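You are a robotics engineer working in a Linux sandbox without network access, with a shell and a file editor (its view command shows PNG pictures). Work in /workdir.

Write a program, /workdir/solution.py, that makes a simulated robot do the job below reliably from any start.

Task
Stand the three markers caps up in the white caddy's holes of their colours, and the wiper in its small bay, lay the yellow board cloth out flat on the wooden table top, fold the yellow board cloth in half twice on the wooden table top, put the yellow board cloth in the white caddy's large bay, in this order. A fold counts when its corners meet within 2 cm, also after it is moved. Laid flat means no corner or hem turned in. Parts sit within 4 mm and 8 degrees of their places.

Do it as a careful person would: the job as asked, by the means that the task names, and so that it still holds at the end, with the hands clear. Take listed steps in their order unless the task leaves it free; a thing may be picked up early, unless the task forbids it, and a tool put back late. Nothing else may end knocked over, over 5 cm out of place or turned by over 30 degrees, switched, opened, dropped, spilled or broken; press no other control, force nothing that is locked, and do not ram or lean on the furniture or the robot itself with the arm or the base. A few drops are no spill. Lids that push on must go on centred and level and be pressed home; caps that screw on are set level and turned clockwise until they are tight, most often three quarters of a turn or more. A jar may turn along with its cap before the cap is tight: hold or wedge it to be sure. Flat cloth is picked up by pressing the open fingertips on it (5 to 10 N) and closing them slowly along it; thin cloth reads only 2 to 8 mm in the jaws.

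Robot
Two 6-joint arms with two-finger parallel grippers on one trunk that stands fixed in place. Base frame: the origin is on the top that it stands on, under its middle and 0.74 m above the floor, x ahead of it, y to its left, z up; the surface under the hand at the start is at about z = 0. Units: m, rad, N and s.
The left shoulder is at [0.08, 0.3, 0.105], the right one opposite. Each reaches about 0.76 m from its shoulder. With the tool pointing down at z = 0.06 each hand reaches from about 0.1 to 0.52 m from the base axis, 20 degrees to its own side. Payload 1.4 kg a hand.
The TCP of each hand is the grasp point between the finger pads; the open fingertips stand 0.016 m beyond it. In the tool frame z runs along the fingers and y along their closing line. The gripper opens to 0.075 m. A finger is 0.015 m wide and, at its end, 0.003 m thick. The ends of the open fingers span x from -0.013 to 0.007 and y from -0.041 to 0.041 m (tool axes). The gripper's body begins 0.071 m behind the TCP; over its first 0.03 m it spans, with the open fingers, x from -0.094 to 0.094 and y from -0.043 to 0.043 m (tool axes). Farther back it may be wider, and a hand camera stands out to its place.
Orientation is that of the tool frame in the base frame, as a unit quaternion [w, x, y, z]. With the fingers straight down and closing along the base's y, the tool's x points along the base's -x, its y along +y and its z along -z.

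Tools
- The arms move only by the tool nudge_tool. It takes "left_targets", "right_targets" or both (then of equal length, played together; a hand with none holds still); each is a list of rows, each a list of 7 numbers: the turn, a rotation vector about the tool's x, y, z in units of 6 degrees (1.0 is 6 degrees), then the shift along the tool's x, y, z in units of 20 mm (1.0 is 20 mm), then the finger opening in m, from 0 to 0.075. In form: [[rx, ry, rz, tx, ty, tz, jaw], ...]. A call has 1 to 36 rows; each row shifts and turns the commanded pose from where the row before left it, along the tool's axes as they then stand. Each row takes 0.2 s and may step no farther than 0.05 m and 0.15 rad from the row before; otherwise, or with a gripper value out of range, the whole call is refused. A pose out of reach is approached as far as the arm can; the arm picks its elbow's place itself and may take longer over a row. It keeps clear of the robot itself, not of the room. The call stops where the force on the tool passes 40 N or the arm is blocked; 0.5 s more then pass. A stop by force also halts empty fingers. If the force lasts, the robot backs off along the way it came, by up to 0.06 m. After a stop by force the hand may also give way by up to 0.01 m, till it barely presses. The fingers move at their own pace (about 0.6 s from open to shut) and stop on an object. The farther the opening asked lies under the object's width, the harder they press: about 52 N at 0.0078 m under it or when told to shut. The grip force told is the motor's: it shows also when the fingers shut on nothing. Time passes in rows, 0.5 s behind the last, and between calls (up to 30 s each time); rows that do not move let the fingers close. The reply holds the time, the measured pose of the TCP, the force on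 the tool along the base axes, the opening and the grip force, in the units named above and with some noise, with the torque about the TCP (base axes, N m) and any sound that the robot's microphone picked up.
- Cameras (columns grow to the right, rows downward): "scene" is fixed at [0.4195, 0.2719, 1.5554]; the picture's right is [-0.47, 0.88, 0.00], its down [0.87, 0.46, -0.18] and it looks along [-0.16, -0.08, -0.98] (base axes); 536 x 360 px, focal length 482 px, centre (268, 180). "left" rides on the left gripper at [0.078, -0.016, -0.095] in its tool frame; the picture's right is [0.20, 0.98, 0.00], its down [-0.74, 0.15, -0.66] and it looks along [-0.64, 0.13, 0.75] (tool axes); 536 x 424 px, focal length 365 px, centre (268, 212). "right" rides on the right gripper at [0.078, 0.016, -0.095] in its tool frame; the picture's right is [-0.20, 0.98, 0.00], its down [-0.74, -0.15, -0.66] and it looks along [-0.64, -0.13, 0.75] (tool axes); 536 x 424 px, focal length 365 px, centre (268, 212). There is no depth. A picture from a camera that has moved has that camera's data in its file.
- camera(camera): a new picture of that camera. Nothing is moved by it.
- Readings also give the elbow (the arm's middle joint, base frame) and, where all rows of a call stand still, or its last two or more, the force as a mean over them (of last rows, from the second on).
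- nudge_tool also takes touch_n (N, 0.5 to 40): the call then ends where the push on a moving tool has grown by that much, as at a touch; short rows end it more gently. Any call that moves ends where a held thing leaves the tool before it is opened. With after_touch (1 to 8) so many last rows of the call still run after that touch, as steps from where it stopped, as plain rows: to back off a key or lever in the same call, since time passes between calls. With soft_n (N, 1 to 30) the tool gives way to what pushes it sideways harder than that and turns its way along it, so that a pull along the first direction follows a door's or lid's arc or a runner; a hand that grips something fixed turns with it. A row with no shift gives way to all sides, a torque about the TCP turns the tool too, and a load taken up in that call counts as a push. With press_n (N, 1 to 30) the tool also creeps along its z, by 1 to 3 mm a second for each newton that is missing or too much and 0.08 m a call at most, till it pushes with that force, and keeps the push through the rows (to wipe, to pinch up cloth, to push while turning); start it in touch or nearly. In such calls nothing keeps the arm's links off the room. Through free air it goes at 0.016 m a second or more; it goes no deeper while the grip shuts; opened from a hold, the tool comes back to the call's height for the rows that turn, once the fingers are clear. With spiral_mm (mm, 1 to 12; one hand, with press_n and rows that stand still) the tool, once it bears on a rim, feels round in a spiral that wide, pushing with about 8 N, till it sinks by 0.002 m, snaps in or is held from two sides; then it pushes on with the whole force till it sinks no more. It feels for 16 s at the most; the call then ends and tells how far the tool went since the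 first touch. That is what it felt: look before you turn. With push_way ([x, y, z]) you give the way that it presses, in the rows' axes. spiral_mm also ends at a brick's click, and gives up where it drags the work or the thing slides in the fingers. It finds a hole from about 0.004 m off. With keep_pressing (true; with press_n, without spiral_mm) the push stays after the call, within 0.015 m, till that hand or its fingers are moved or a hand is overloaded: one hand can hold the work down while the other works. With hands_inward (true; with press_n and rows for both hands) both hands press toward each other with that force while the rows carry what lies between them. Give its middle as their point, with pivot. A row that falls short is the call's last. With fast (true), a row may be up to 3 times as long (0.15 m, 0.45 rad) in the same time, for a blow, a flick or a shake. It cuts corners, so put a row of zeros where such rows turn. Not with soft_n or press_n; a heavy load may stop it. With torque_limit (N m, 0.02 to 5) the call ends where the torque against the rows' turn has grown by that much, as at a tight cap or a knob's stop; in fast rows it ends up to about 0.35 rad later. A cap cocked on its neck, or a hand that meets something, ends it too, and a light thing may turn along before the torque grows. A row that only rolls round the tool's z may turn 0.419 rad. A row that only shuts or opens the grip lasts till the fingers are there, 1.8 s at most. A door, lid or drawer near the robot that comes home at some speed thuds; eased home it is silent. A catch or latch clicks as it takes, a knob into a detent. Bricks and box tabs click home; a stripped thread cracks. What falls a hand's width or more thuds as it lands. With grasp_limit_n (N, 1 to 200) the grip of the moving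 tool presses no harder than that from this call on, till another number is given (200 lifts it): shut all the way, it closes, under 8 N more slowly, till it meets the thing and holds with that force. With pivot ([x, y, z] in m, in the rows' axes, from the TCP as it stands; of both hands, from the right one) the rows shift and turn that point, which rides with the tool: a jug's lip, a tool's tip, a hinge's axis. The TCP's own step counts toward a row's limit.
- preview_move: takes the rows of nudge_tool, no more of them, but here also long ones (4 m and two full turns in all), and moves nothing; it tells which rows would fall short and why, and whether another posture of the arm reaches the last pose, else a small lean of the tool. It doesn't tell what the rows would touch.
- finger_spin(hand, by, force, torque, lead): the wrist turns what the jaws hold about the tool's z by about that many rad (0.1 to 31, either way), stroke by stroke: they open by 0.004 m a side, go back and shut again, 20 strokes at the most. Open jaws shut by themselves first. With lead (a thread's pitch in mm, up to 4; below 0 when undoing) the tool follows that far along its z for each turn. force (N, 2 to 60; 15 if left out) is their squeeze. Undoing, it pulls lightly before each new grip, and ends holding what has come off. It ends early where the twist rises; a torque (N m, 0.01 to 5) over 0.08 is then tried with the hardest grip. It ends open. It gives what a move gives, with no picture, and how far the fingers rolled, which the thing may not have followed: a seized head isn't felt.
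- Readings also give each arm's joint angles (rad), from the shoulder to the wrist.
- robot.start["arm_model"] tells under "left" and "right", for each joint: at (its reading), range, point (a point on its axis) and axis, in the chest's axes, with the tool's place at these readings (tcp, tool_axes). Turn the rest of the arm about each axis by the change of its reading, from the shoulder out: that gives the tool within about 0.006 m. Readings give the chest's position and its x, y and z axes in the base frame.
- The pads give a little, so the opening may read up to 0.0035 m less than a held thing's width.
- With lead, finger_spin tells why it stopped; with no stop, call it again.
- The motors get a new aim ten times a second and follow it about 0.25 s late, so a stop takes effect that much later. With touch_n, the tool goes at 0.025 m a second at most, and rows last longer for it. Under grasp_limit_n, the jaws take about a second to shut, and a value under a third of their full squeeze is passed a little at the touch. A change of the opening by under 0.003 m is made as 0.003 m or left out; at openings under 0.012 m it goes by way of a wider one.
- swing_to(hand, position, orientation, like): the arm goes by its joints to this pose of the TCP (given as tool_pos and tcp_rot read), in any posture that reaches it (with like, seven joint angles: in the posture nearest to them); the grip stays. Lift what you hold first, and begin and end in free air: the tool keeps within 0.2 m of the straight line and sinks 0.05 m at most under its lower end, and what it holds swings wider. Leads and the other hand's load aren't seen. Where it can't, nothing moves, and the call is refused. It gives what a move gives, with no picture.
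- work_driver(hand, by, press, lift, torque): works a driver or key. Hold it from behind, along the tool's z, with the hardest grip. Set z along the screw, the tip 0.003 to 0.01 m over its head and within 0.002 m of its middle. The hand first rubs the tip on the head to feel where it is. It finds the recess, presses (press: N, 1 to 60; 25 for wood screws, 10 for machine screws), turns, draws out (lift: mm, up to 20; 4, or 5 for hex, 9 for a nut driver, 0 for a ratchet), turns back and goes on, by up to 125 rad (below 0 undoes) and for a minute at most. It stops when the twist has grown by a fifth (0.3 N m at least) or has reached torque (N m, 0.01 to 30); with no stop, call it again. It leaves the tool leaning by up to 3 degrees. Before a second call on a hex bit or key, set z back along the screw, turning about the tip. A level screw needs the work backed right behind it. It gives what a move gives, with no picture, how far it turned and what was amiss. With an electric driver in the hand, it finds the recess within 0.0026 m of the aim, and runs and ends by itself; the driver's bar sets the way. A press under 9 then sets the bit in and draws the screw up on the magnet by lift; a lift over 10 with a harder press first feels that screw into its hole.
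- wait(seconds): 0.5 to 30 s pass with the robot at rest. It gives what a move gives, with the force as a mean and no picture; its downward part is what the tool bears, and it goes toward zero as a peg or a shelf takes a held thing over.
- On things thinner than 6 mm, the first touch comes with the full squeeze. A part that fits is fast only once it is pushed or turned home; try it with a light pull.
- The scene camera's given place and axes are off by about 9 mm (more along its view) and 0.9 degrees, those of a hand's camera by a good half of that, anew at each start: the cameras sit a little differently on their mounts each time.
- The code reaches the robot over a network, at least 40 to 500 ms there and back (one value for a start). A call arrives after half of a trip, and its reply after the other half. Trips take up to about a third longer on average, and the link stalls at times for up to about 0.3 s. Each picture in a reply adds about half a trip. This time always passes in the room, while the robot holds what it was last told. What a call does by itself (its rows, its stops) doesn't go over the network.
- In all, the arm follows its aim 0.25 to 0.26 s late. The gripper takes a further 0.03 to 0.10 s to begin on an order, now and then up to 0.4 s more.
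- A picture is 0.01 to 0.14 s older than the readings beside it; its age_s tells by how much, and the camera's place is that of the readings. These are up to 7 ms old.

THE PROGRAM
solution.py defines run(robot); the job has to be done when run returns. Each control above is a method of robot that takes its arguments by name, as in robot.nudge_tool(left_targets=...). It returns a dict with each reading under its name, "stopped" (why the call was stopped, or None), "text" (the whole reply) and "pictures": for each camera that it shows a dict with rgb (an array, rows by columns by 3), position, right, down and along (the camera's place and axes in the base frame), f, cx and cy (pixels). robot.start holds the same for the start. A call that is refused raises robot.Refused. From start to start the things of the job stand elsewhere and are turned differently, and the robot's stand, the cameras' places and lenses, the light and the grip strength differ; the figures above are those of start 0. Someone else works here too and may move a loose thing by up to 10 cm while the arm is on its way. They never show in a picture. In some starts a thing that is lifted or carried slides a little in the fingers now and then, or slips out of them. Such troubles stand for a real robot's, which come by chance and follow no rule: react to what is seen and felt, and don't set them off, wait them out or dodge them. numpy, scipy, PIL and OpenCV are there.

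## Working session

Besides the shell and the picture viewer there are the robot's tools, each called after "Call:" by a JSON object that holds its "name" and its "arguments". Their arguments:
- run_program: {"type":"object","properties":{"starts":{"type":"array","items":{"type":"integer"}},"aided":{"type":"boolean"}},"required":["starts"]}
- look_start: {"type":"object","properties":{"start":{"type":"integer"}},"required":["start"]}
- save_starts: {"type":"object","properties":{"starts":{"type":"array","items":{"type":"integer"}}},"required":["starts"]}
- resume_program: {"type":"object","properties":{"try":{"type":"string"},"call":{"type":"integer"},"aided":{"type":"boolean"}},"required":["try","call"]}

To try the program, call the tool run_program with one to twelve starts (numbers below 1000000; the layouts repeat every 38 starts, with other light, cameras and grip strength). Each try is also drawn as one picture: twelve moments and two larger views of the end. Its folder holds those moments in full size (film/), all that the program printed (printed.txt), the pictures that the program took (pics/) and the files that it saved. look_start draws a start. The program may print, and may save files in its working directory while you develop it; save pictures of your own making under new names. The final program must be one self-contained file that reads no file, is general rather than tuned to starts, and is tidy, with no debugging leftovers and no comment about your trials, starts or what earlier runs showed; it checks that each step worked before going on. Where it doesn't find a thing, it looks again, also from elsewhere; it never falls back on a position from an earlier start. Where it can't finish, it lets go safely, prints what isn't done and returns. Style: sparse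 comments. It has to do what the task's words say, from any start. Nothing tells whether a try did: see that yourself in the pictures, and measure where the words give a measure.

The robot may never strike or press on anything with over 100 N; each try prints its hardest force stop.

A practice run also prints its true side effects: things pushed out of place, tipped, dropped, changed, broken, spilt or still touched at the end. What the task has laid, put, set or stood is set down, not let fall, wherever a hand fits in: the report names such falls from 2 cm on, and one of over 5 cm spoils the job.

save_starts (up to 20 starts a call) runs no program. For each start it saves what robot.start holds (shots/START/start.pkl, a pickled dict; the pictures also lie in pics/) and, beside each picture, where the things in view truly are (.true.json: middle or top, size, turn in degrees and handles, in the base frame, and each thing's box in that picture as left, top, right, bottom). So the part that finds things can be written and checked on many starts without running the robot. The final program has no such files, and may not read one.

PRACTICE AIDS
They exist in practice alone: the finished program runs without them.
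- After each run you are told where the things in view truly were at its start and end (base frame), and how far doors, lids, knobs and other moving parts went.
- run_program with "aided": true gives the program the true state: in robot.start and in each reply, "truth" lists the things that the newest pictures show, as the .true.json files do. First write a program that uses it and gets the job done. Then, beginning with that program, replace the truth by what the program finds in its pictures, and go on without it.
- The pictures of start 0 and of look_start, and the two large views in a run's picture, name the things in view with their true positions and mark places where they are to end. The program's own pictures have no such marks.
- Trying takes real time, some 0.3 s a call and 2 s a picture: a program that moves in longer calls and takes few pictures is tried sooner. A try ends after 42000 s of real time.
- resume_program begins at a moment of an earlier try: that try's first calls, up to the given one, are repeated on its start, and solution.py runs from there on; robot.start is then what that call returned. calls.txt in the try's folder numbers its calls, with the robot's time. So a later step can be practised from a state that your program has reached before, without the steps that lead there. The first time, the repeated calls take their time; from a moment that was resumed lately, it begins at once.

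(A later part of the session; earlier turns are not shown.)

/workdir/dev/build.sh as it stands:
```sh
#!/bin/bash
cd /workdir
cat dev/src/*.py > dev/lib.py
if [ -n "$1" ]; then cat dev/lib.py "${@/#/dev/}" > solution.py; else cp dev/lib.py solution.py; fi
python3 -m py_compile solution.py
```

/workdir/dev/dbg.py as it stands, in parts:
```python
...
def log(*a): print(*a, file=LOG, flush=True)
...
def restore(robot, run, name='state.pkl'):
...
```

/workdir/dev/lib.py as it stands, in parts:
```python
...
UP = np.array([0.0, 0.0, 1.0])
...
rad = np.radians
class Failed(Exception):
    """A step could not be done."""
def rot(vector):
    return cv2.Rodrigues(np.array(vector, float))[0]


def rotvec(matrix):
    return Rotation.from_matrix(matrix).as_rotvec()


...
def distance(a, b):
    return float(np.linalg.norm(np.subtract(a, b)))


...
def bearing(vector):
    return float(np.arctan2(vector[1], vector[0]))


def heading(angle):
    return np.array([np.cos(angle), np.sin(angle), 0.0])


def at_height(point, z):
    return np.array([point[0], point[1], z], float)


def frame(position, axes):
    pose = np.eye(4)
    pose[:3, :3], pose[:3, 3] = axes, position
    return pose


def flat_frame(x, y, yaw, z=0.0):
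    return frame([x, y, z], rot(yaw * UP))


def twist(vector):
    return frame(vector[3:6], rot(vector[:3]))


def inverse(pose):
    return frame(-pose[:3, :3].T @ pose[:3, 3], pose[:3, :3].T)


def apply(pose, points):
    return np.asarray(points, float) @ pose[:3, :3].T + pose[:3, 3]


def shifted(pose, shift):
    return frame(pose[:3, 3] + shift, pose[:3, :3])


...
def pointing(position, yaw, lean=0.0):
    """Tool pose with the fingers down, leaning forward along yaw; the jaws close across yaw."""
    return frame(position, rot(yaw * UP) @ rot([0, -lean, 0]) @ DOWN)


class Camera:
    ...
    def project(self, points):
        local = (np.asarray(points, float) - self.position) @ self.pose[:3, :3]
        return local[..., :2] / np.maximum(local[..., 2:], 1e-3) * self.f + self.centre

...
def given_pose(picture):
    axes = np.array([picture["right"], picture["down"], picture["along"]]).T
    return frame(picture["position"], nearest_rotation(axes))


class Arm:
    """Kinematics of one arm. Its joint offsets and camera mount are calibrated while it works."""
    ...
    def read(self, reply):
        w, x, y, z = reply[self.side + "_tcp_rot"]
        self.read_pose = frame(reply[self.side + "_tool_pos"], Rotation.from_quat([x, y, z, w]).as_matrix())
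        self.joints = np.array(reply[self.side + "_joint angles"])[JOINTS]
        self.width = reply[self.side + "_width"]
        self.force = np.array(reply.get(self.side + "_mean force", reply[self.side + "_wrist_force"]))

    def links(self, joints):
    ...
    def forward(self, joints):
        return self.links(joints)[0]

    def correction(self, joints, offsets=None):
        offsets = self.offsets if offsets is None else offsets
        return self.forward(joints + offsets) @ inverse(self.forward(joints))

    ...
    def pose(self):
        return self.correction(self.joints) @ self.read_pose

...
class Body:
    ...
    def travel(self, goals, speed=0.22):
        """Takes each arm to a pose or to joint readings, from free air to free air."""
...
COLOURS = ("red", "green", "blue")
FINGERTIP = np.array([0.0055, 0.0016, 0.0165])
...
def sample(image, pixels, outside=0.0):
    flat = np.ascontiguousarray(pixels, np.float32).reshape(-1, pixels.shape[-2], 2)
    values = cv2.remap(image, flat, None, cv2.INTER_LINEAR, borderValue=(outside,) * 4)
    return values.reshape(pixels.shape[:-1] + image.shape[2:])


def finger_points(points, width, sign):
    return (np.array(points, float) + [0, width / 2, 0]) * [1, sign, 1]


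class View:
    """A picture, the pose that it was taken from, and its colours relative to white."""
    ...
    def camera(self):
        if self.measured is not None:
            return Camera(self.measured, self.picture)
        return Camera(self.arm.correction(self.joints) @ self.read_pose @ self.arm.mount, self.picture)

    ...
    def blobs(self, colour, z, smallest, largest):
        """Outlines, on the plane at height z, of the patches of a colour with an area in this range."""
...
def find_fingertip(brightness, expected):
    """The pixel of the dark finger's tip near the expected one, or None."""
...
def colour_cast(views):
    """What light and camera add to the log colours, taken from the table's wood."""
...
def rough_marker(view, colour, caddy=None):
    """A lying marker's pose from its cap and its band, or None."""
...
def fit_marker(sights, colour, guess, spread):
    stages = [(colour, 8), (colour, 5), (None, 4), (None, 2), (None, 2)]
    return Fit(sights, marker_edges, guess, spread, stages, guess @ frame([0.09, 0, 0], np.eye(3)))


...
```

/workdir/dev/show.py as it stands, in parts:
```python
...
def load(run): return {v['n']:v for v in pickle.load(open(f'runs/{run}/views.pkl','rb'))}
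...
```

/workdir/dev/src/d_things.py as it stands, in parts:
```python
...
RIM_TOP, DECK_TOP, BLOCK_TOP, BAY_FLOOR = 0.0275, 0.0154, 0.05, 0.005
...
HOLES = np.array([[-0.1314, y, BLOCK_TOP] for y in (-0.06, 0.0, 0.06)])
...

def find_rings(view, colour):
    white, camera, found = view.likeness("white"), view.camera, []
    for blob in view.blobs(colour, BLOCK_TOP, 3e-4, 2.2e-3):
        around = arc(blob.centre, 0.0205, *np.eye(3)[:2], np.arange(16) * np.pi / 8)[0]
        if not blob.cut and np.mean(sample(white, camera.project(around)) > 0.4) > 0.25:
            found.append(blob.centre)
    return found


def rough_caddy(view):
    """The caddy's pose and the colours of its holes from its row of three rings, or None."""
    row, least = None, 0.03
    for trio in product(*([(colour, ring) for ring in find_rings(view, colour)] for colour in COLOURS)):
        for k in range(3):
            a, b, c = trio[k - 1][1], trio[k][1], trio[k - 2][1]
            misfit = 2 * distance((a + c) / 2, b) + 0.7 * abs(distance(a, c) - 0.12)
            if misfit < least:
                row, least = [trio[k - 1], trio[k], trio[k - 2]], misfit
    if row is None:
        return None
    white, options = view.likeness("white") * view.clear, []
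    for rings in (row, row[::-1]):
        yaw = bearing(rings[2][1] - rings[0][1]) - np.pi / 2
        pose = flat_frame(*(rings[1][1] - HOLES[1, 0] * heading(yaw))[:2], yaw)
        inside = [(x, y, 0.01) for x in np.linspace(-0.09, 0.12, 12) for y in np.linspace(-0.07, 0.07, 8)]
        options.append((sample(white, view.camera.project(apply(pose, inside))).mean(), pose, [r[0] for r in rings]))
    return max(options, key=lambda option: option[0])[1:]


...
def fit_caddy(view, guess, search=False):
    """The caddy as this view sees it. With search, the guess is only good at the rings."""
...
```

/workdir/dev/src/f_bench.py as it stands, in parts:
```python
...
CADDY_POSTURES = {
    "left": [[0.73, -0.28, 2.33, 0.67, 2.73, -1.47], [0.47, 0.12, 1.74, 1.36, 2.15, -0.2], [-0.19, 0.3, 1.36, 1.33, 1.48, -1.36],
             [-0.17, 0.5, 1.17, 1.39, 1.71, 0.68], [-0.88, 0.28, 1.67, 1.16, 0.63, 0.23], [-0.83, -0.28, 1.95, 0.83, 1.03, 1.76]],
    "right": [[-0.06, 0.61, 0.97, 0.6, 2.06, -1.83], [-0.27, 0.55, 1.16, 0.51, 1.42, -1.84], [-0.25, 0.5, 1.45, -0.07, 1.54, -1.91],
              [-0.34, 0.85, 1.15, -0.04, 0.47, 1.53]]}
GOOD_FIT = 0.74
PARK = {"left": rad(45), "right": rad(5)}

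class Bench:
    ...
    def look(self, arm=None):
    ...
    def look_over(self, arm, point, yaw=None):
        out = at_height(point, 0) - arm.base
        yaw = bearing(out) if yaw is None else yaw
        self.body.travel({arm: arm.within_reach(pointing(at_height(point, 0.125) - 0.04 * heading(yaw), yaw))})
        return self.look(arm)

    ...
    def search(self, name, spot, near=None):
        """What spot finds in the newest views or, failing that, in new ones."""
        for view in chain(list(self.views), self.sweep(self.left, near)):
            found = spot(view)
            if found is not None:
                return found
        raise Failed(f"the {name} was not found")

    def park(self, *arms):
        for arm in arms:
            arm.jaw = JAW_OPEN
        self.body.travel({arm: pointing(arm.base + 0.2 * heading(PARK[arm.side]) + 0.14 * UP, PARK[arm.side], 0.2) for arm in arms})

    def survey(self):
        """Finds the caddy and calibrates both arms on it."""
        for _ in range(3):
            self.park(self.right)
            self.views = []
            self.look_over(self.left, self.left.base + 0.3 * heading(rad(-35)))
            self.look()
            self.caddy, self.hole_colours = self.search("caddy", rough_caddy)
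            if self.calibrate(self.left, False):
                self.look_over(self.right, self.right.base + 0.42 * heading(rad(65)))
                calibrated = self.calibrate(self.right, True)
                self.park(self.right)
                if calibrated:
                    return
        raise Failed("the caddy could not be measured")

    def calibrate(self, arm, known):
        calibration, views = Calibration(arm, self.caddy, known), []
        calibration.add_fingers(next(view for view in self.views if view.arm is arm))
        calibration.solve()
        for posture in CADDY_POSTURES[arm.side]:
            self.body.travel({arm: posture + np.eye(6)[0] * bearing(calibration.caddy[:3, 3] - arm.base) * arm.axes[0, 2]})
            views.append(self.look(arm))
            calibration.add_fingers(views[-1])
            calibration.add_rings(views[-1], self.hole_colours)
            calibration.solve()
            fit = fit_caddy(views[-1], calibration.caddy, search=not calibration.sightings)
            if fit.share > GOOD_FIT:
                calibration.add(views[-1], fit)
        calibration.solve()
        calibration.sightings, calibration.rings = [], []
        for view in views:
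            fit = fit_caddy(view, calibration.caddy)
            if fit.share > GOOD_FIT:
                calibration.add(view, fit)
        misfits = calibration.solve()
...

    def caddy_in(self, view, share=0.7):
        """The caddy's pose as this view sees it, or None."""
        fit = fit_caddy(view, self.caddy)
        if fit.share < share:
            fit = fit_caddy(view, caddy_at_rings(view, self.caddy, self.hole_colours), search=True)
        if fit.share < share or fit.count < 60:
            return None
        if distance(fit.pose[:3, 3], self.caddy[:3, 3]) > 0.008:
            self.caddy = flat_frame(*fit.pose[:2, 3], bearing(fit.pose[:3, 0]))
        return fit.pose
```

```bash
cd /workdir && cat > dev/src/e_calibration.py <<'E'


def unpack(pose):
    return np.r_[rotvec(pose[:3, :3]), pose[:3, 3]]


class Calibration:
    """Fits the arms' joint offsets and camera mounts, and the caddy's pose, to views of it and of the open fingers."""

    ARM_SPREAD = [0.03] * 6 + [0.009] * 3 + [0.005] * 3
    SPREAD = np.array(2 * ARM_SPREAD + [0.002, 0.002, 0.3, 0.1, 0.1, 0.002])
    NOISE = np.diag(np.r_[[rad(0.15)] * 3, [0.001] * 3] ** 2)

    def __init__(self, arms, caddy):
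        self.arms, self.guess, self.caddy = arms, caddy, caddy
        self.state = np.zeros(len(self.SPREAD))
        self.sightings, self.rings, self.tips = [], [], {}
        self.backdrops = {arm: [] for arm in arms}

    def add_edges(self, view, search=False):
        fit = fit_caddy(view, self.caddy, search)
        if fit.share > 0.62:
            whiten = np.linalg.cholesky(np.linalg.inv(fit.covariance + self.NOISE)).T
            self.sightings.append((view, inverse(view.camera.pose) @ fit.pose, whiten))

    def add_rings(self, view, colours):
        for colour, hole in zip(colours, HOLES):
            expected = view.camera.project(apply(self.caddy, hole))
            pixels = sorted(map(view.camera.project, find_rings(view, colour)), key=lambda pixel: distance(pixel, expected))
            if pixels and distance(pixels[0], expected) < 130:
                self.rings.append((view, hole, pixels[0]))

    def add_fingers(self, view):
        """Only the fingers stay dark in all pictures."""
        self.backdrops[view.arm].append(view.grey.max(2))
        brightness = np.float32(np.percentile(self.backdrops[view.arm], 80, axis=0))
        for sign in (-1, 1):
            point = finger_points(FINGERTIP, view.width, sign)
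            pixel = find_fingertip(brightness, Camera(view.arm.given_mount, view.picture).project(point))
            if pixel is not None:
                self.tips[view.arm, sign] = view, point, pixel

    def split(self, state):
        values = state * self.SPREAD
        arms = {arm: (part[:6], arm.given_mount @ twist(part[6:])) for arm, part in zip(self.arms, values[:24].reshape(2, 12))}
        return arms, self.guess @ twist(values[24:])

    def misses(self, state):
        arms, caddy = self.split(state)
        eyes = {view: inverse(caddy) @ view.arm.correction(view.joints, arms[view.arm][0]) @ view.read_pose @ arms[view.arm][1]
                for view in {entry[0] for entry in self.sightings + self.rings}}
        edges = [whiten @ unpack(seen @ eyes[view]) for view, seen, whiten in self.sightings]
        rings = [(Camera(eyes[view], view.picture).project(hole) - pixel) / 2 for view, hole, pixel in self.rings]
        tips = [Camera(arms[view.arm][1], view.picture).project(point) - pixel for view, point, pixel in self.tips.values()]
        return np.concatenate([*edges, *rings, *tips, state])

    def solve(self):
        """Updates the arms and returns each view's misfit, in units of its noise."""
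        result = least_squares(self.misses, self.state, loss="soft_l1", f_scale=2.0, ftol=1e-3, max_nfev=20)
        self.state = result.x
        arms, self.caddy = self.split(self.state)
        for arm in self.arms:
            arm.offsets, arm.mount = arms[arm]
        return np.sqrt(np.mean(result.fun[:6 * len(self.sightings)].reshape(-1, 6) ** 2, 1))
E
python3 - <<'E'
p='/workdir/dev/src/d_things.py'; s=open(p).read()
old=s[s.index("def find_rings"):s.index("def rough_caddy")]
new='''def find_rings(view, colour):
    """The middles of the patches of a colour that have a hole and lie on white."""
    white, likeness, found = view.likeness("white"), view.likeness(colour), []
    for blob in view.blobs(colour, BLOCK_TOP, 1e-4, 6e-3):
        middle = view.camera.project(blob.centre)
        spokes = blob.pixels - middle
        around = middle + 1.1 * spokes + 1.5 * spokes / (np.linalg.norm(spokes, axis=1, keepdims=True) + 1e-9)
        hollow = sample(likeness, middle + 0.85 * spokes).mean() - sample(likeness, middle + 0.2 * spokes).mean()
        if not blob.cut and hollow > 0.1 and np.mean(sample(white, around) > 0.4) > 0.25:
            found.append(blob.centre)
    return found


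'''
s=s.replace(old,new); open(p,'w').write(s)
p='/workdir/dev/src/f_bench.py'; s=open(p).read()
old=s[s.index("    def survey"):s.index("    def caddy_in")]
new='''    def survey(self):
        """Finds the caddy and calibrates both arms on it."""
        for _ in range(3):
            self.park(self.right)
            self.views = []
            first = self.look_over(self.left, self.left.base + 0.3 * heading(rad(-35)))
            self.look()
            rough, self.hole_colours = self.search("caddy", rough_caddy)
            calibration = Calibration([self.left, self.right], rough)
            views = self.circle_caddy(calibration, first)
            views += self.circle_caddy(calibration, self.look_over(self.right, self.right.base + 0.42 * heading(rad(65))))
            self.park(self.right)
            calibration.solve()
            calibration.sightings, calibration.rings = [], []
            for view in views:
                calibration.add_edges(view)
            if np.sum(calibration.solve() < 2.5) >= len(views) - 1:
                self.caddy = calibration.caddy
                return
        raise Failed("the caddy could not be measured")

    def circle_caddy(self, calibration, first):
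        arm, views = first.arm, []
        calibration.add_fingers(first)
        calibration.solve()
        for posture in CADDY_POSTURES[arm.side]:
            self.body.travel({arm: posture + np.eye(6)[0] * bearing(calibration.caddy[:3, 3] - arm.base) * arm.axes[0, 2]})
            views.append(self.look(arm))
            calibration.add_fingers(views[-1])
            calibration.add_rings(views[-1], self.hole_colours)
            calibration.solve()
            calibration.add_edges(views[-1], search=len(views) < 3)
        return views

'''
s=s.replace(old,new).replace("GOOD_FIT = 0.74\n","")
open(p,'w').write(s)
E
dev/build.sh; cat > /tmp/t.py <<'E'
import sys,time; sys.path.insert(0,'dev'); from show import *
np.set_printoptions(linewidth=200,suppress=True,precision=2)
V={'right':load('013_start3'),'left':load('009_start3')}; st=pickle.load(open('runs/009_start3/start.pkl','rb'))
for extra in ([0]*6,[3,-3,2,3,-3,3],[-3,3,3,3,2,-3]):
    arms=[Arm(s,st) for s in ('left','right')]; t=time.time()
    def view(A,n):
        v=V[A.side][n]; A.read(v['reply']); pic=dict(v['picture']); e=rad(extra)
        P=A.forward(A.joints+e)@inverse(A.forward(A.joints))@given_pose(pic); A.joints=A.joints+e
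        pic.update(position=P[:3,3],right=P[:3,0],down=P[:3,1],along=P[:3,2]); return View(pic,A,v['cast'])
    cal=Calibration(arms,flat_frame(.33,.64,0.04)); W=[]
    for A,ns in zip(arms,((2,5,9,11,13,15,17),(20,22,24,26,30))):
        cal.add_fingers(view(A,ns[0])); cal.solve()
        for k,n in enumerate(ns[1:]):
            v=view(A,n); W.append(v); cal.add_fingers(v); cal.add_rings(v,COLOURS); cal.solve(); cal.add_edges(v,k<2)
            print(f'{len(cal.rings)}/{len(cal.sightings)}',end=' ')
    cal.solve(); cal.sightings,cal.rings=[],[]
    for v in W: cal.add_edges(v)
    print(cal.solve(),*[np.degrees(A.offsets)+extra for A in arms],unpack(cal.caddy)[2:]*[57.3,1e3,1e3,1e3],time.time()-t)
ok=0
for k in range(40):
    s=pickle.load(open(f'shots/{k}/start.pkl','rb')); v=View(s['pictures']['scene']); v=View(s['pictures']['scene'],None,colour_cast([v])); r=rough_caddy(v)
    print(k,'-' if r is None else int(distance(r[0][:2,3],[.303,.665])*1000),end='; ')
E
python3 /tmp/t.py
```

```text
3/1 6/2 9/3 11/4 13/5 16/6 19/7 22/8 25/9 28/10 [0.42 0.78 0.57 0.78 0.63 0.65 0.52 0.67 0.34 0.81] [ 1.49  0.25  0.1  -1.09  1.28  1.51] [-0.73  0.82  0.25  0.56  0.37 -0.74] [ -0.88 313.71 663.52  -0.66] 8.531255960464478
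3/1 6/2 9/3 11/4 13/5 16/6 19/7 22/8 25/9 28/10 [0.44 0.8  0.57 0.81 0.66 0.64 0.54 0.67 0.35 0.88] [ 1.75  0.21  0.08 -1.02  1.29  1.64] [-0.77  0.45  0.74  0.43  0.49 -0.62] [ -1.09 315.17 662.18  -0.35] 8.681004285812378
3/1 6/2 9/3 11/4 13/5 16/6 19/7 22/8 25/9 28/10 [0.43 0.81 0.57 0.8  0.62 0.64 0.59 0.7  0.33 0.78] [ 1.42  0.26  0.15 -1.13  1.27  1.47] [-0.75  0.93  0.03  0.74  0.3  -0.92] [ -0.8  313.23 663.77  -0.92] 9.447490453720093
0 14; 1 -; 2 8; 3 -; 4 3; 5 -; 6 15; 7 26; 8 20; 9 -; 10 -; 11 12; 12 -; 13 4; 14 18; 15 -; 16 -; 17 -; 18 9; 19 19; 20 -; 21 21; 22 19; 23 26; 24 12; 25 10; 26 8; 27 20; 28 -; 29 -; 30 -; 31 14; 32 -; 33 15; 34 -; 35 -; 36 -; 37 -; 38 20; 39 -; 
```

```bash
cd /workdir && cat > dev/t11.py <<'E'
import sys,time; sys.path.insert(0,'dev'); from show import *
np.set_printoptions(linewidth=200,suppress=True,precision=2)
# data: (arm, joints, previous joints, read pose, caddy seen in camera, cov)
C=flat_frame(.303,.665,0); data={}
for st in (1,3,4):
    D=pickle.load(open(f'runs/005_start{st}/log.pkl','rb')); A=Arm('left',D['start']); cal=Calibration([A,Arm('right',D['start'])],C); prev=A.joints; W=[]
    for e in D['log']:
        A.read(e['r']); v=View(e['pic'],A); v.prev=prev; prev=A.joints; W.append(v)
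    if st==3:
        V=load('009_start3')
        for n in (5,7,9,11,13,15,17):
            A.read(V[n]['reply']); v=View(V[n]['picture'],A); v.prev=prev; prev=A.joints; W.append(v)
    for v in W[::-1][:12]: cal.add_fingers(v); cal.add_rings(v,COLOURS)
    cal.solve()
    for v in W: cal.add_edges(v,True)
    cal.solve(); cal.sightings=[]
    for v in W: cal.add_edges(v)
    data[st]=(A,[s for s in cal.sightings],list(cal.tips.values()))
pickle.dump(data,open('dev/caldata.pkl','wb'))
E
python3 dev/t11.py; cat > dev/t12.py <<'E'
import sys,time; sys.path.insert(0,'dev'); from show import *
np.set_printoptions(linewidth=200,suppress=True,precision=2)
data=pickle.load(open('dev/caldata.pkl','rb')); C=flat_frame(.303,.665,0)
def torques(A,q):
    pose,P,X=A.links(q); masses=[(1,(P[1]+P[2])/2,1.0),(2,(P[2]+P[3])/2,1.0),(3,P[4],0.6),(5,apply(pose,[0.01,0,-0.11]),0.8)]
    return np.array([sum(np.cross(c-P[j],[0,0,-9.8*m])@X[j] for k,c,m in masses if k>=j) for j in range(6)])
for st,(A,S,tips) in data.items():
    tau=[torques(A,v.joints) for v,_,_ in S]
    for name,sp in (('const',{}),('grav',{'g':.01}),('play',{'p':.01}),('sign',{'s':.01}),('scale',{'c':.02}),('links',{'l':.003}),('all',{'g':.01,'p':.01,'s':.01})):
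      for free in (0,1):
        spread=np.r_[[.03]*6,[.009]*3,[.005]*3,[sp.get('g',1e-7)]*6,[sp.get('p',1e-7)]*6,[sp.get('s',1e-7)]*6,[sp.get('c',1e-7)]*6,[sp.get('l',1e-7)]*3,np.array([.3,.1,.1])*(free+1e-6)]
        if free: spread[0]=1e-5
        def res(x):
            y=x*spread; M=A.given_mount@twist(y[6:12]); Cc=C@flat_frame(y[-2],y[-1],y[-3])
            r=[w@unpack(seen@inverse(Cc)@shifted(A.correction(v.joints,y[:6]+y[12:18]*t+y[18:24]*np.sign(v.joints-v.prev)+y[24:30]*np.tanh(t/0.1)+y[30:36]*(v.joints-A.at))@v.read_pose,y[36:39])@M) for (v,seen,w),t in zip(S,tau)]
            return np.concatenate(r+[Camera(M,v.picture).project(p)-u for v,p,u in tips]+[x])
        o=least_squares(res,np.zeros(len(spread)),max_nfev=8); y=o.x*spread
        extra=np.concatenate([y[a:a+6] for a,k in ((12,'g'),(18,'p'),(24,'s'),(30,'c'),(36,'l')) if k in sp] or [[]])
        if free: print('      free: %.0f'%(2*o.cost),'dist %.1f yawrel %.2f'%(1000*(distance(C[:2,3]+y[-2:],A.base[:2])-.4385),np.degrees(y[-3]-bearing(C[:2,3]+y[-2:]-A.base[:2]))+56.35))
        else: print(st,len(S),name,'chi2 %.0f'%(2*o.cost),np.degrees(y[:6]).round(1),(extra*1000).round(1),end='')
E
python3 dev/t12.py
```

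```text
1 15 const chi2 346 [ 1.4  1.2 -1.5  3.5 -0.4  3.2] []      free: 54 dist -9.0 yawrel -1.02
1 15 grav chi2 325 [ 1.5  0.6 -1.2  3.3 -0.5  3.1] [-0.   1.2 -0.6  3.6 16.8 -0.1]      free: 48 dist -9.0 yawrel -1.02
1 15 play chi2 294 [ 1.5  1.2 -1.4  3.5 -0.4  3.4] [-3.8 -1.3 -2.3 -3.6  1.  -1.5]      free: 37 dist -8.2 yawrel -1.04
1 15 sign chi2 324 [ 1.5  1.  -1.2  3.2 -0.5  3.1] [-0.   2.  -2.4  2.2  8.4  0. ]      free: 51 dist -9.0 yawrel -1.00
1 15 scale chi2 322 [ 1.4  1.2 -1.6  3.6 -0.6  3.2] [-2.9 22.4 11.9  9.8 -3.3  0.4]      free: 40 dist -8.2 yawrel -1.15
1 15 links chi2 69 [ 0.3  0.2  0.6  3.  -0.7  2.6] [10.6  3.1  0.7 -0.  -0.  -0. ]      free: 54 dist -9.0 yawrel -1.01
1 15 all chi2 270 [ 1.5  0.6 -0.9  3.2 -0.5  3.4] [ 0.   1.2 -1.2 -0.2  3.3 -0.1 -3.4 -1.9 -2.1 -3.9  1.5 -1.  -0.   1.1 -1.8  3.   7.8 -0.6]      free: 32 dist -8.2 yawrel -1.05
3 22 const chi2 486 [-0.2  0.   0.7 -1.2  0.7  0.9] []      free: 183 dist 3.7 yawrel 0.92
3 22 grav chi2 400 [-0.3 -1.   1.7 -1.2  0.7  0.8] [ 0.   2.4 -4.  14.4  5.4  6.1]      free: 150 dist 3.4 yawrel 0.91
3 22 play chi2 454 [-0.2 -0.   0.7 -1.2  0.7  0.9] [-1.6  1.4  1.3 -1.2 -0.2  1.4]      free: 157 dist 4.1 yawrel 0.89
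3 22 sign chi2 454 [-0.2  0.1  0.6 -1.2  0.7  0.8] [ 0.   0.2  1.1  2.8 -0.5  5.8]      free: 174 dist 3.6 yawrel 0.92
3 22 scale chi2 394 [-0.3 -0.1  0.8 -1.2  0.6  0.7] [-0.1 18.6 -2.2 -9.  -4.7  2. ]      free: 160 dist 3.3 yawrel 0.87
3 22 links chi2 188 [ 0.7  0.2  0.  -0.9  0.9  1.5] [-7.5  1.  -1.2  0.   0.   0. ]      free: 181 dist 3.5 yawrel 0.91
3 22 all chi2 364 [-0.3 -1.   1.3 -1.1  0.6  0.8] [ 0.   2.8 -3.2  9.  18.   4.3 -1.7 -0.5  1.6 -0.8 -0.1  0.3 -0.  -2.   2.6  0.6 -6.8  1.2]      free: 129 dist 3.8 yawrel 0.88
4 15 const chi2 232 [-0.2  1.3 -0.9  1.2 -1.6  3.1] []      free: 159 dist -5.6 yawrel 0.46
4 15 grav chi2 174 [-0.3  2.4 -0.   1.1 -1.7  3. ] [-0.  -2.6 -3.5 26.6 11.9 -0.7]      free: 124 dist -5.2 yawrel 0.38
4 15 play chi2 184 [-0.2  1.2 -1.   1.3 -1.6  3.1] [-2.3  1.6  2.  -2.  -0.4  0.4]      free: 129 dist -5.0 yawrel 0.42
4 15 sign chi2 212 [-0.2  1.1 -0.8  1.1 -1.6  3. ] [ 0.   2.2 -1.6  6.2  3.1 -9.8]      free: 138 dist -5.7 yawrel 0.52
4 15 scale chi2 105 [-0.9  1.4 -1.3  1.4 -1.8  3.3] [-7.   6.7 19.2 -6.1 -4.   0.8]      free: 94 dist -4.1 yawrel 0.22
4 15 links chi2 161 [ 0.  -0.   0.9  0.6 -1.7  3.7] [ 0.7  6.5 -2.   0.   0.  -0. ]      free: 156 dist -6.2 yawrel 0.41
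4 15 all chi2 139 [-0.2  2.5 -1.2  1.1 -1.7  3. ] [ 0.  -3.6  1.6 19.2  9.6 -0.2 -2.5  2.2  1.1 -1.5 -0.3 -0.6 -0.   4.9 -2.4  0.2 -0.9 -2. ]      free: 98 dist -4.9 yawrel 0.37
```

```bash
cd /workdir && cat > /tmp/t.py <<'E'
import sys,time; sys.path.insert(0,'dev'); from show import *
np.set_printoptions(linewidth=200,suppress=True,precision=1)
V={'right':load('013_start3'),'left':load('009_start3')}; st=pickle.load(open('runs/009_start3/start.pkl','rb'))
arms=[Arm(s,st) for s in ('left','right')]
def view(A,n):
    v=V[A.side][n]; A.read(v['reply']); return View(v['picture'],A,v['cast'])
cal=Calibration(arms,flat_frame(.33,.64,0.04)); W=[]
for A,ns in zip(arms,((2,5,9,11,13,15,17),(20,22,24,26,30))):
    cal.add_fingers(view(A,ns[0])); cal.solve()
    for k,n in enumerate(ns[1:]):
        v=view(A,n); W.append(v); cal.add_fingers(v); cal.add_rings(v,COLOURS); cal.solve(); cal.add_edges(v,k<2)
cal.solve(); cal.sightings,cal.rings=[],[]
for v in W: cal.add_edges(v)
cal.solve()
for A,ns in zip(arms,((2,19,35,56),(20,22,24,26,30))):
  for n in ns:
    v=view(A,n)
    for c in COLOURS:
        m=rough_marker(v,c,cal.caddy)
        if m is not None: f=fit_marker([(v,v.camera)],c,m,[.002,.002,.2,.02,.02,.0002]); print(A.side,n,c,round(f.share,2),apply(f.pose,[.067,0,0])*1000)
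pickle.dump([(a.offsets,a.mount) for a in arms]+[cal.caddy],open('dev/cal3.pkl','wb'))
E
python3 /tmp/t.py | sort -k3,3 -s
```

```text
left 19 blue 0.78 [392.5 452.2   9.1]
right 20 blue 0.67 [385.1 444.7   9.1]
right 22 blue 0.98 [393.6 452.7   9.2]
right 24 blue 0.97 [395.2 452.6   9.2]
right 30 blue 0.87 [392.2 455.2   9.1]
left 35 green 0.79 [405.2 372.1   9.1]
right 20 green 0.66 [398.5 365.7   9.1]
right 22 green 0.94 [406.7 373.    9.2]
right 24 green 0.82 [408.2 372.7   9.2]
left 56 red 0.71 [312.9 282.4   9. ]
```

```bash
cd /workdir && cat >> dev/dbg.py <<'E'
def restore3(robot):
    bench = restore(robot, '011_start3'); c = pickle.load(open('/workdir/dev/cal3.pkl', 'rb'))
    for a, (o, m) in zip((bench.left, bench.right), c): a.offsets, a.mount = o, m
    bench.caddy = c[2]; bench.body.posts = [at_height(p, 0.139) for p in apply(c[2], HOLES)]
    bench.casts['right'] = pickle.load(open('/workdir/runs/013_start3/views.pkl', 'rb'))[0]['cast']
    return bench
def T(bench, tag=''):
    t = [t for t in bench.body.truth or [] if 'cloth' in t['name']]
    log('  TRUTH', tag, t and [(np.array(t[0]['own_corners']) * 1000).astype(int).tolist(), t[0]['lies_open'], t[0]['top_z']])
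E
cat > dev/exp_p.py <<'E'
@guarded
def run(robot):
    bench = restore3(robot); body = bench.body; L, R = bench.left, bench.right
    def limit(arm, poses):
        path = [arm.read_pose] + poses
        rows = [[*map(float, rotvec(s[:3,:3]) / rad(6)), *map(float, s[:3,3] / .02), 0.03] for s in [inverse(a) @ b for a, b in zip(path, path[1:])]]
        t = robot.preview_move(**{arm.side + '_targets': rows})['text']
        import re; m = re.search(r'\(row (\d+): ([^;]*)', t)
        return ('ok',) if m is None else (poses[int(m[1]) - 1][:3, 3].round(3).tolist(), m[2][14:])
    for z in (0.02, 0.06):
      for y in (0.3, 0.25):
        for yaw, lean, side in ((0,0,0),(0,-15,0),(0,-30,0),(-45,0,0),(45,0,0),(-45,0,-20),(45,0,-20),(-90,0,0),(90,0,0),(-90,0,-20),(90,0,-20)):
            P = lambda x: frame([x, y, z], rot([0, -rad(side), 0]) @ pointing(UP, rad(yaw), rad(lean))[:3, :3])
            log(z, y, yaw, lean, side, *limit(L, [P(x) for x in np.arange(0.26, 0.1, -0.01)]))
    for yaw in (0, 45, 90):
        log('R', yaw, *limit(R, [pointing([0.3,-0.1,0.12], 0.5)] + [pointing([x, 0.03, 0.02], rad(yaw)) for x in np.arange(0.26, 0.03, -0.01)]))
E
dev/build.sh dbg.py exp_p.py
```

```text
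(no output)
```

Call:
{"name": "resume_program", "arguments": {"try": "011_start3", "call": 106}}

```text
start 3: the program ran to its end; ended at 237 s after 48 calls; force stops 0; side effects: none; picture: runs/014_start3/film.png
truly, at the start (base frame, m): red board marker middle [0.311, 0.286, 0.01], turned 88.0 degrees; green board marker middle [0.401, 0.379, 0.01], turned 79.0 degrees; blue board marker middle [0.386, 0.459, 0.01], turned 90.0 degrees; orange board wiper middle [0.406, 0.526, 0.015], turned -180.0 degrees; yellow board cloth middle [0.189, 0.436, 0.018], its own corners [[0.189, 0.353, 0.001], [0.083, 0.466, 0.002], [0.147, 0.486, 0.019], [0.291, 0.414, 0.001]], 29% lying open; wooden table top top [0.151, 0.035, 0.0], turned 90.0 degrees; white caddy's large bay top [0.36, 0.665, 0.005], turned 90.0 degrees; white caddy middle [0.303, 0.665, 0.025], turned 90.0 degrees; blue t-shirt middle [0.267, -0.162, 0.025], its own corners (two of the hem, then the upper outer ends) [[0.353, -0.161, 0.002], [0.269, -0.129, 0.014], [0.29, -0.261, 0.001], [0.283, -0.088, 0.001]], the middle of its top edge [0.201, -0.249, 0.003], 19% lying open; folded blue t-shirt middle [0.315, -0.532, 0.031], turned 91.0 degrees; folded blue t-shirt middle [0.307, -0.537, 0.01], turned 89.0 degrees
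truly, at the end (base frame, m): red board marker middle [0.173, 0.606, 0.072], turned 4.0 degrees; green board marker middle [0.173, 0.664, 0.072], turned -3.0 degrees; blue board marker middle [0.172, 0.726, 0.072], turned 3.0 degrees; orange board wiper middle [0.229, 0.666, 0.02], turned -90.0 degrees; yellow board cloth middle [0.189, 0.436, 0.018], its own corners [[0.189, 0.353, 0.001], [0.083, 0.466, 0.002], [0.147, 0.486, 0.019], [0.291, 0.414, 0.001]], 29% lying open; wooden table top top [0.151, 0.035, 0.0], turned 90.0 degrees; white caddy's large bay top [0.36, 0.665, 0.005], turned 90.0 degrees; blue t-shirt middle [0.267, -0.162, 0.025], its own corners (two of the hem, then the upper outer ends) [[0.353, -0.161, 0.002], [0.269, -0.129, 0.014], [0.29, -0.261, 0.001], [0.283, -0.088, 0.001]], the middle of its top edge [0.201, -0.249, 0.003], 19% lying open; folded blue t-shirt middle [0.315, -0.532, 0.031], turned 91.0 degrees; folded blue t-shirt middle [0.307, -0.537, 0.01], turned 89.0 degrees; white caddy middle [0.304, 0.665, 0.025], turned 90.0 degrees
```

```bash
cd /workdir && cat runs/014_start3/log.txt | cut -c1-120 | sed "s/ meet the robot's body//" | paste - - 
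```

```text
1 t216.1 {'seconds': 0.5}  	0.02 0.3 0 0 0 [0.22, 0.3, 0.02]
0.02 0.3 0 -15 0 [0.19, 0.3, 0.02]	0.02 0.3 0 -30 0 [0.16, 0.3, 0.02]
0.02 0.3 -45 0 0 [0.18, 0.3, 0.02]	0.02 0.3 45 0 0 [0.15, 0.3, 0.02]
0.02 0.3 -45 0 -20 [0.14, 0.3, 0.02]	0.02 0.3 45 0 -20 [0.13, 0.3, 0.02]
0.02 0.3 -90 0 0 [0.17, 0.3, 0.02]	0.02 0.3 90 0 0 [0.17, 0.3, 0.02]
0.02 0.3 -90 0 -20 [0.15, 0.3, 0.02]	0.02 0.3 90 0 -20 [0.15, 0.3, 0.02]
0.02 0.25 0 0 0 [0.16, 0.25, 0.02]	0.02 0.25 0 -15 0 [0.11, 0.25, 0.02]
0.02 0.25 0 -30 0 ok	0.02 0.25 -45 0 0 [0.21, 0.25, 0.02]
0.02 0.25 45 0 0 [0.16, 0.25, 0.02]	0.02 0.25 -45 0 -20 [0.17, 0.25, 0.02]
0.02 0.25 45 0 -20 [0.13, 0.25, 0.02]	0.02 0.25 -90 0 0 [0.16, 0.25, 0.02]
0.02 0.25 90 0 0 [0.17, 0.25, 0.02]	0.02 0.25 -90 0 -20 [0.13, 0.25, 0.02]
0.02 0.25 90 0 -20 [0.15, 0.25, 0.02]	0.06 0.3 0 0 0 [0.2, 0.3, 0.06]
0.06 0.3 0 -15 0 [0.16, 0.3, 0.06]	0.06 0.3 0 -30 0 [0.15, 0.3, 0.06]
0.06 0.3 -45 0 0 [0.16, 0.3, 0.06]	0.06 0.3 45 0 0 [0.15, 0.3, 0.06]
0.06 0.3 -45 0 -20 [0.14, 0.3, 0.06]	0.06 0.3 45 0 -20 [0.14, 0.3, 0.06]
0.06 0.3 -90 0 0 [0.17, 0.3, 0.06]	0.06 0.3 90 0 0 [0.17, 0.3, 0.06]
0.06 0.3 -90 0 -20 [0.15, 0.3, 0.06]	0.06 0.3 90 0 -20 [0.15, 0.3, 0.06]
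0.06 0.25 0 0 0 [0.13, 0.25, 0.06]	0.06 0.25 0 -15 0 [0.12, 0.25, 0.06]
0.06 0.25 0 -30 0 [0.11, 0.25, 0.06]	0.06 0.25 -45 0 0 [0.19, 0.25, 0.06]
0.06 0.25 45 0 0 [0.16, 0.25, 0.06]	0.06 0.25 -45 0 -20 [0.14, 0.25, 0.06]
0.06 0.25 45 0 -20 [0.14, 0.25, 0.06]	0.06 0.25 -90 0 0 [0.16, 0.25, 0.06]
0.06 0.25 90 0 0 [0.17, 0.25, 0.06]	0.06 0.25 -90 0 -20 [0.13, 0.25, 0.06]
0.06 0.25 90 0 -20 [0.15, 0.25, 0.06]	R 0 [0.05, 0.03, 0.02]
R 45 [0.09, 0.03, 0.02]	R 90 [0.09, 0.03, 0.02]
```

```bash
cd /workdir && ls -la . dev dev/src && wc -l dev/src/*.py
```

```text
.:
total 96
drwxr-xr-x  9 agent agent  4096 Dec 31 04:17 .
drwxr-xr-x 22 root  root   4096 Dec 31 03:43 ..
drwxr-xr-x  2 agent agent  4096 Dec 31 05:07 __pycache__
drwxr-xr-x  3 agent agent  4096 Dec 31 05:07 dev
drwxr-xr-x  2 agent agent  4096 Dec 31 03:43 pics
drwxr-xr-x 16 agent agent  4096 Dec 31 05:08 runs
drwxr-xr-x 42 agent agent  4096 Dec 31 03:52 shots
-rw-r--r--  1 agent agent 56424 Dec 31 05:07 solution.py
drwxr-xr-x  3 agent agent  4096 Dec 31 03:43 start0
drwxr-xr-x  2 agent agent  4096 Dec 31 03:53 view

dev:
total 358056
drwxr-xr-x 3 agent agent      4096 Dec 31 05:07 .
drwxr-xr-x 9 agent agent      4096 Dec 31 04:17 ..
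-rwxr-xr-x 1 agent agent       188 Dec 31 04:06 build.sh
-rw-r--r-- 1 agent agent       762 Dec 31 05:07 cal3.pkl
-rw-r--r-- 1 agent agent 366422416 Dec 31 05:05 caldata.pkl
-rw-r--r-- 1 agent agent      4396 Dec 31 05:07 dbg.py
-rw-r--r-- 1 agent agent      4997 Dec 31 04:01 edge.py
-rw-r--r-- 1 agent agent      1250 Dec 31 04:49 exp_c1.py
-rw-r--r-- 1 agent agent      1786 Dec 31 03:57 exp_cal.py
-rw-r--r-- 1 agent agent      2597 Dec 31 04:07 exp_grasp.py
-rw-r--r-- 1 agent agent      1134 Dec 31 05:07 exp_p.py
-rw-r--r-- 1 agent agent       434 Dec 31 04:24 exp_parts.py
-rw-r--r-- 1 agent agent       986 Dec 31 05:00 exp_r.py
-rw-r--r-- 1 agent agent       377 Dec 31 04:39 exp_w.py
-rw-r--r-- 1 agent agent      1859 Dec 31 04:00 geo1.py
-rw-r--r-- 1 agent agent      2330 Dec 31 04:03 geo2.py
-rw-r--r-- 1 agent agent      1513 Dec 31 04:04 geo3.py
-rw-r--r-- 1 agent agent      1422 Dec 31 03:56 kin.py
-rw-r--r-- 1 agent agent     50894 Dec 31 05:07 lib.py
-rw-r--r-- 1 agent agent       428 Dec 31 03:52 mont.py
-rw-r--r-- 1 agent agent      1056 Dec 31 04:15 ov.py
-rw-r--r-- 1 agent agent      8573 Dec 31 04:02 poses.pkl
-rw-r--r-- 1 agent agent      7765 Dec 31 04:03 poses2.pkl
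-rw-r--r-- 1 agent agent       631 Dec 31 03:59 sheet.py
-rw-r--r-- 1 agent agent      1323 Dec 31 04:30 show.py
drwxr-xr-x 2 agent agent      4096 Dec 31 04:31 src
-rw-r--r-- 1 agent agent      1081 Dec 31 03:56 t1.py
-rw-r--r-- 1 agent agent      2681 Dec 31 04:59 t10.py
-rw-r--r-- 1 agent agent      1007 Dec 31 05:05 t11.py
-rw-r--r-- 1 agent agent      1871 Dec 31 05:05 t12.py
-rw-r--r-- 1 agent agent       550 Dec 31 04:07 t2.py
-rw-r--r-- 1 agent agent      1077 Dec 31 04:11 t3.py
-rw-r--r-- 1 agent agent       924 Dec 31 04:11 t4.py
-rw-r--r-- 1 agent agent      2984 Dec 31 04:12 t5.py
-rw-r--r-- 1 agent agent       998 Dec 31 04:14 t6.py
-rw-r--r-- 1 agent agent      3069 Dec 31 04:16 t7.py
-rw-r--r-- 1 agent agent      2213 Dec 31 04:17 t8.py
-rw-r--r-- 1 agent agent      1060 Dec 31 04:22 t9.py

dev/src:
total 68
drwxr-xr-x 2 agent agent  4096 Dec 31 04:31 .
drwxr-xr-x 3 agent agent  4096 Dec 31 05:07 ..
-rw-r--r-- 1 agent agent  7135 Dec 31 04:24 a_base.py
-rw-r--r-- 1 agent agent  6224 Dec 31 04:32 b_motion.py
-rw-r--r-- 1 agent agent 10369 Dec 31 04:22 c_vision.py
-rw-r--r-- 1 agent agent 11044 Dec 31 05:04 d_things.py
-rw-r--r-- 1 agent agent  3291 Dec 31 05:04 e_calibration.py
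-rw-r--r-- 1 agent agent  4793 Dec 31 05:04 f_bench.py
-rw-r--r-- 1 agent agent  8038 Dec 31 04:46 g_parts.py
  201 dev/src/a_base.py
  119 dev/src/b_motion.py
  216 dev/src/c_vision.py
  218 dev/src/d_things.py
   64 dev/src/e_calibration.py
  103 dev/src/f_bench.py
  176 dev/src/g_parts.py
 1097 total
```

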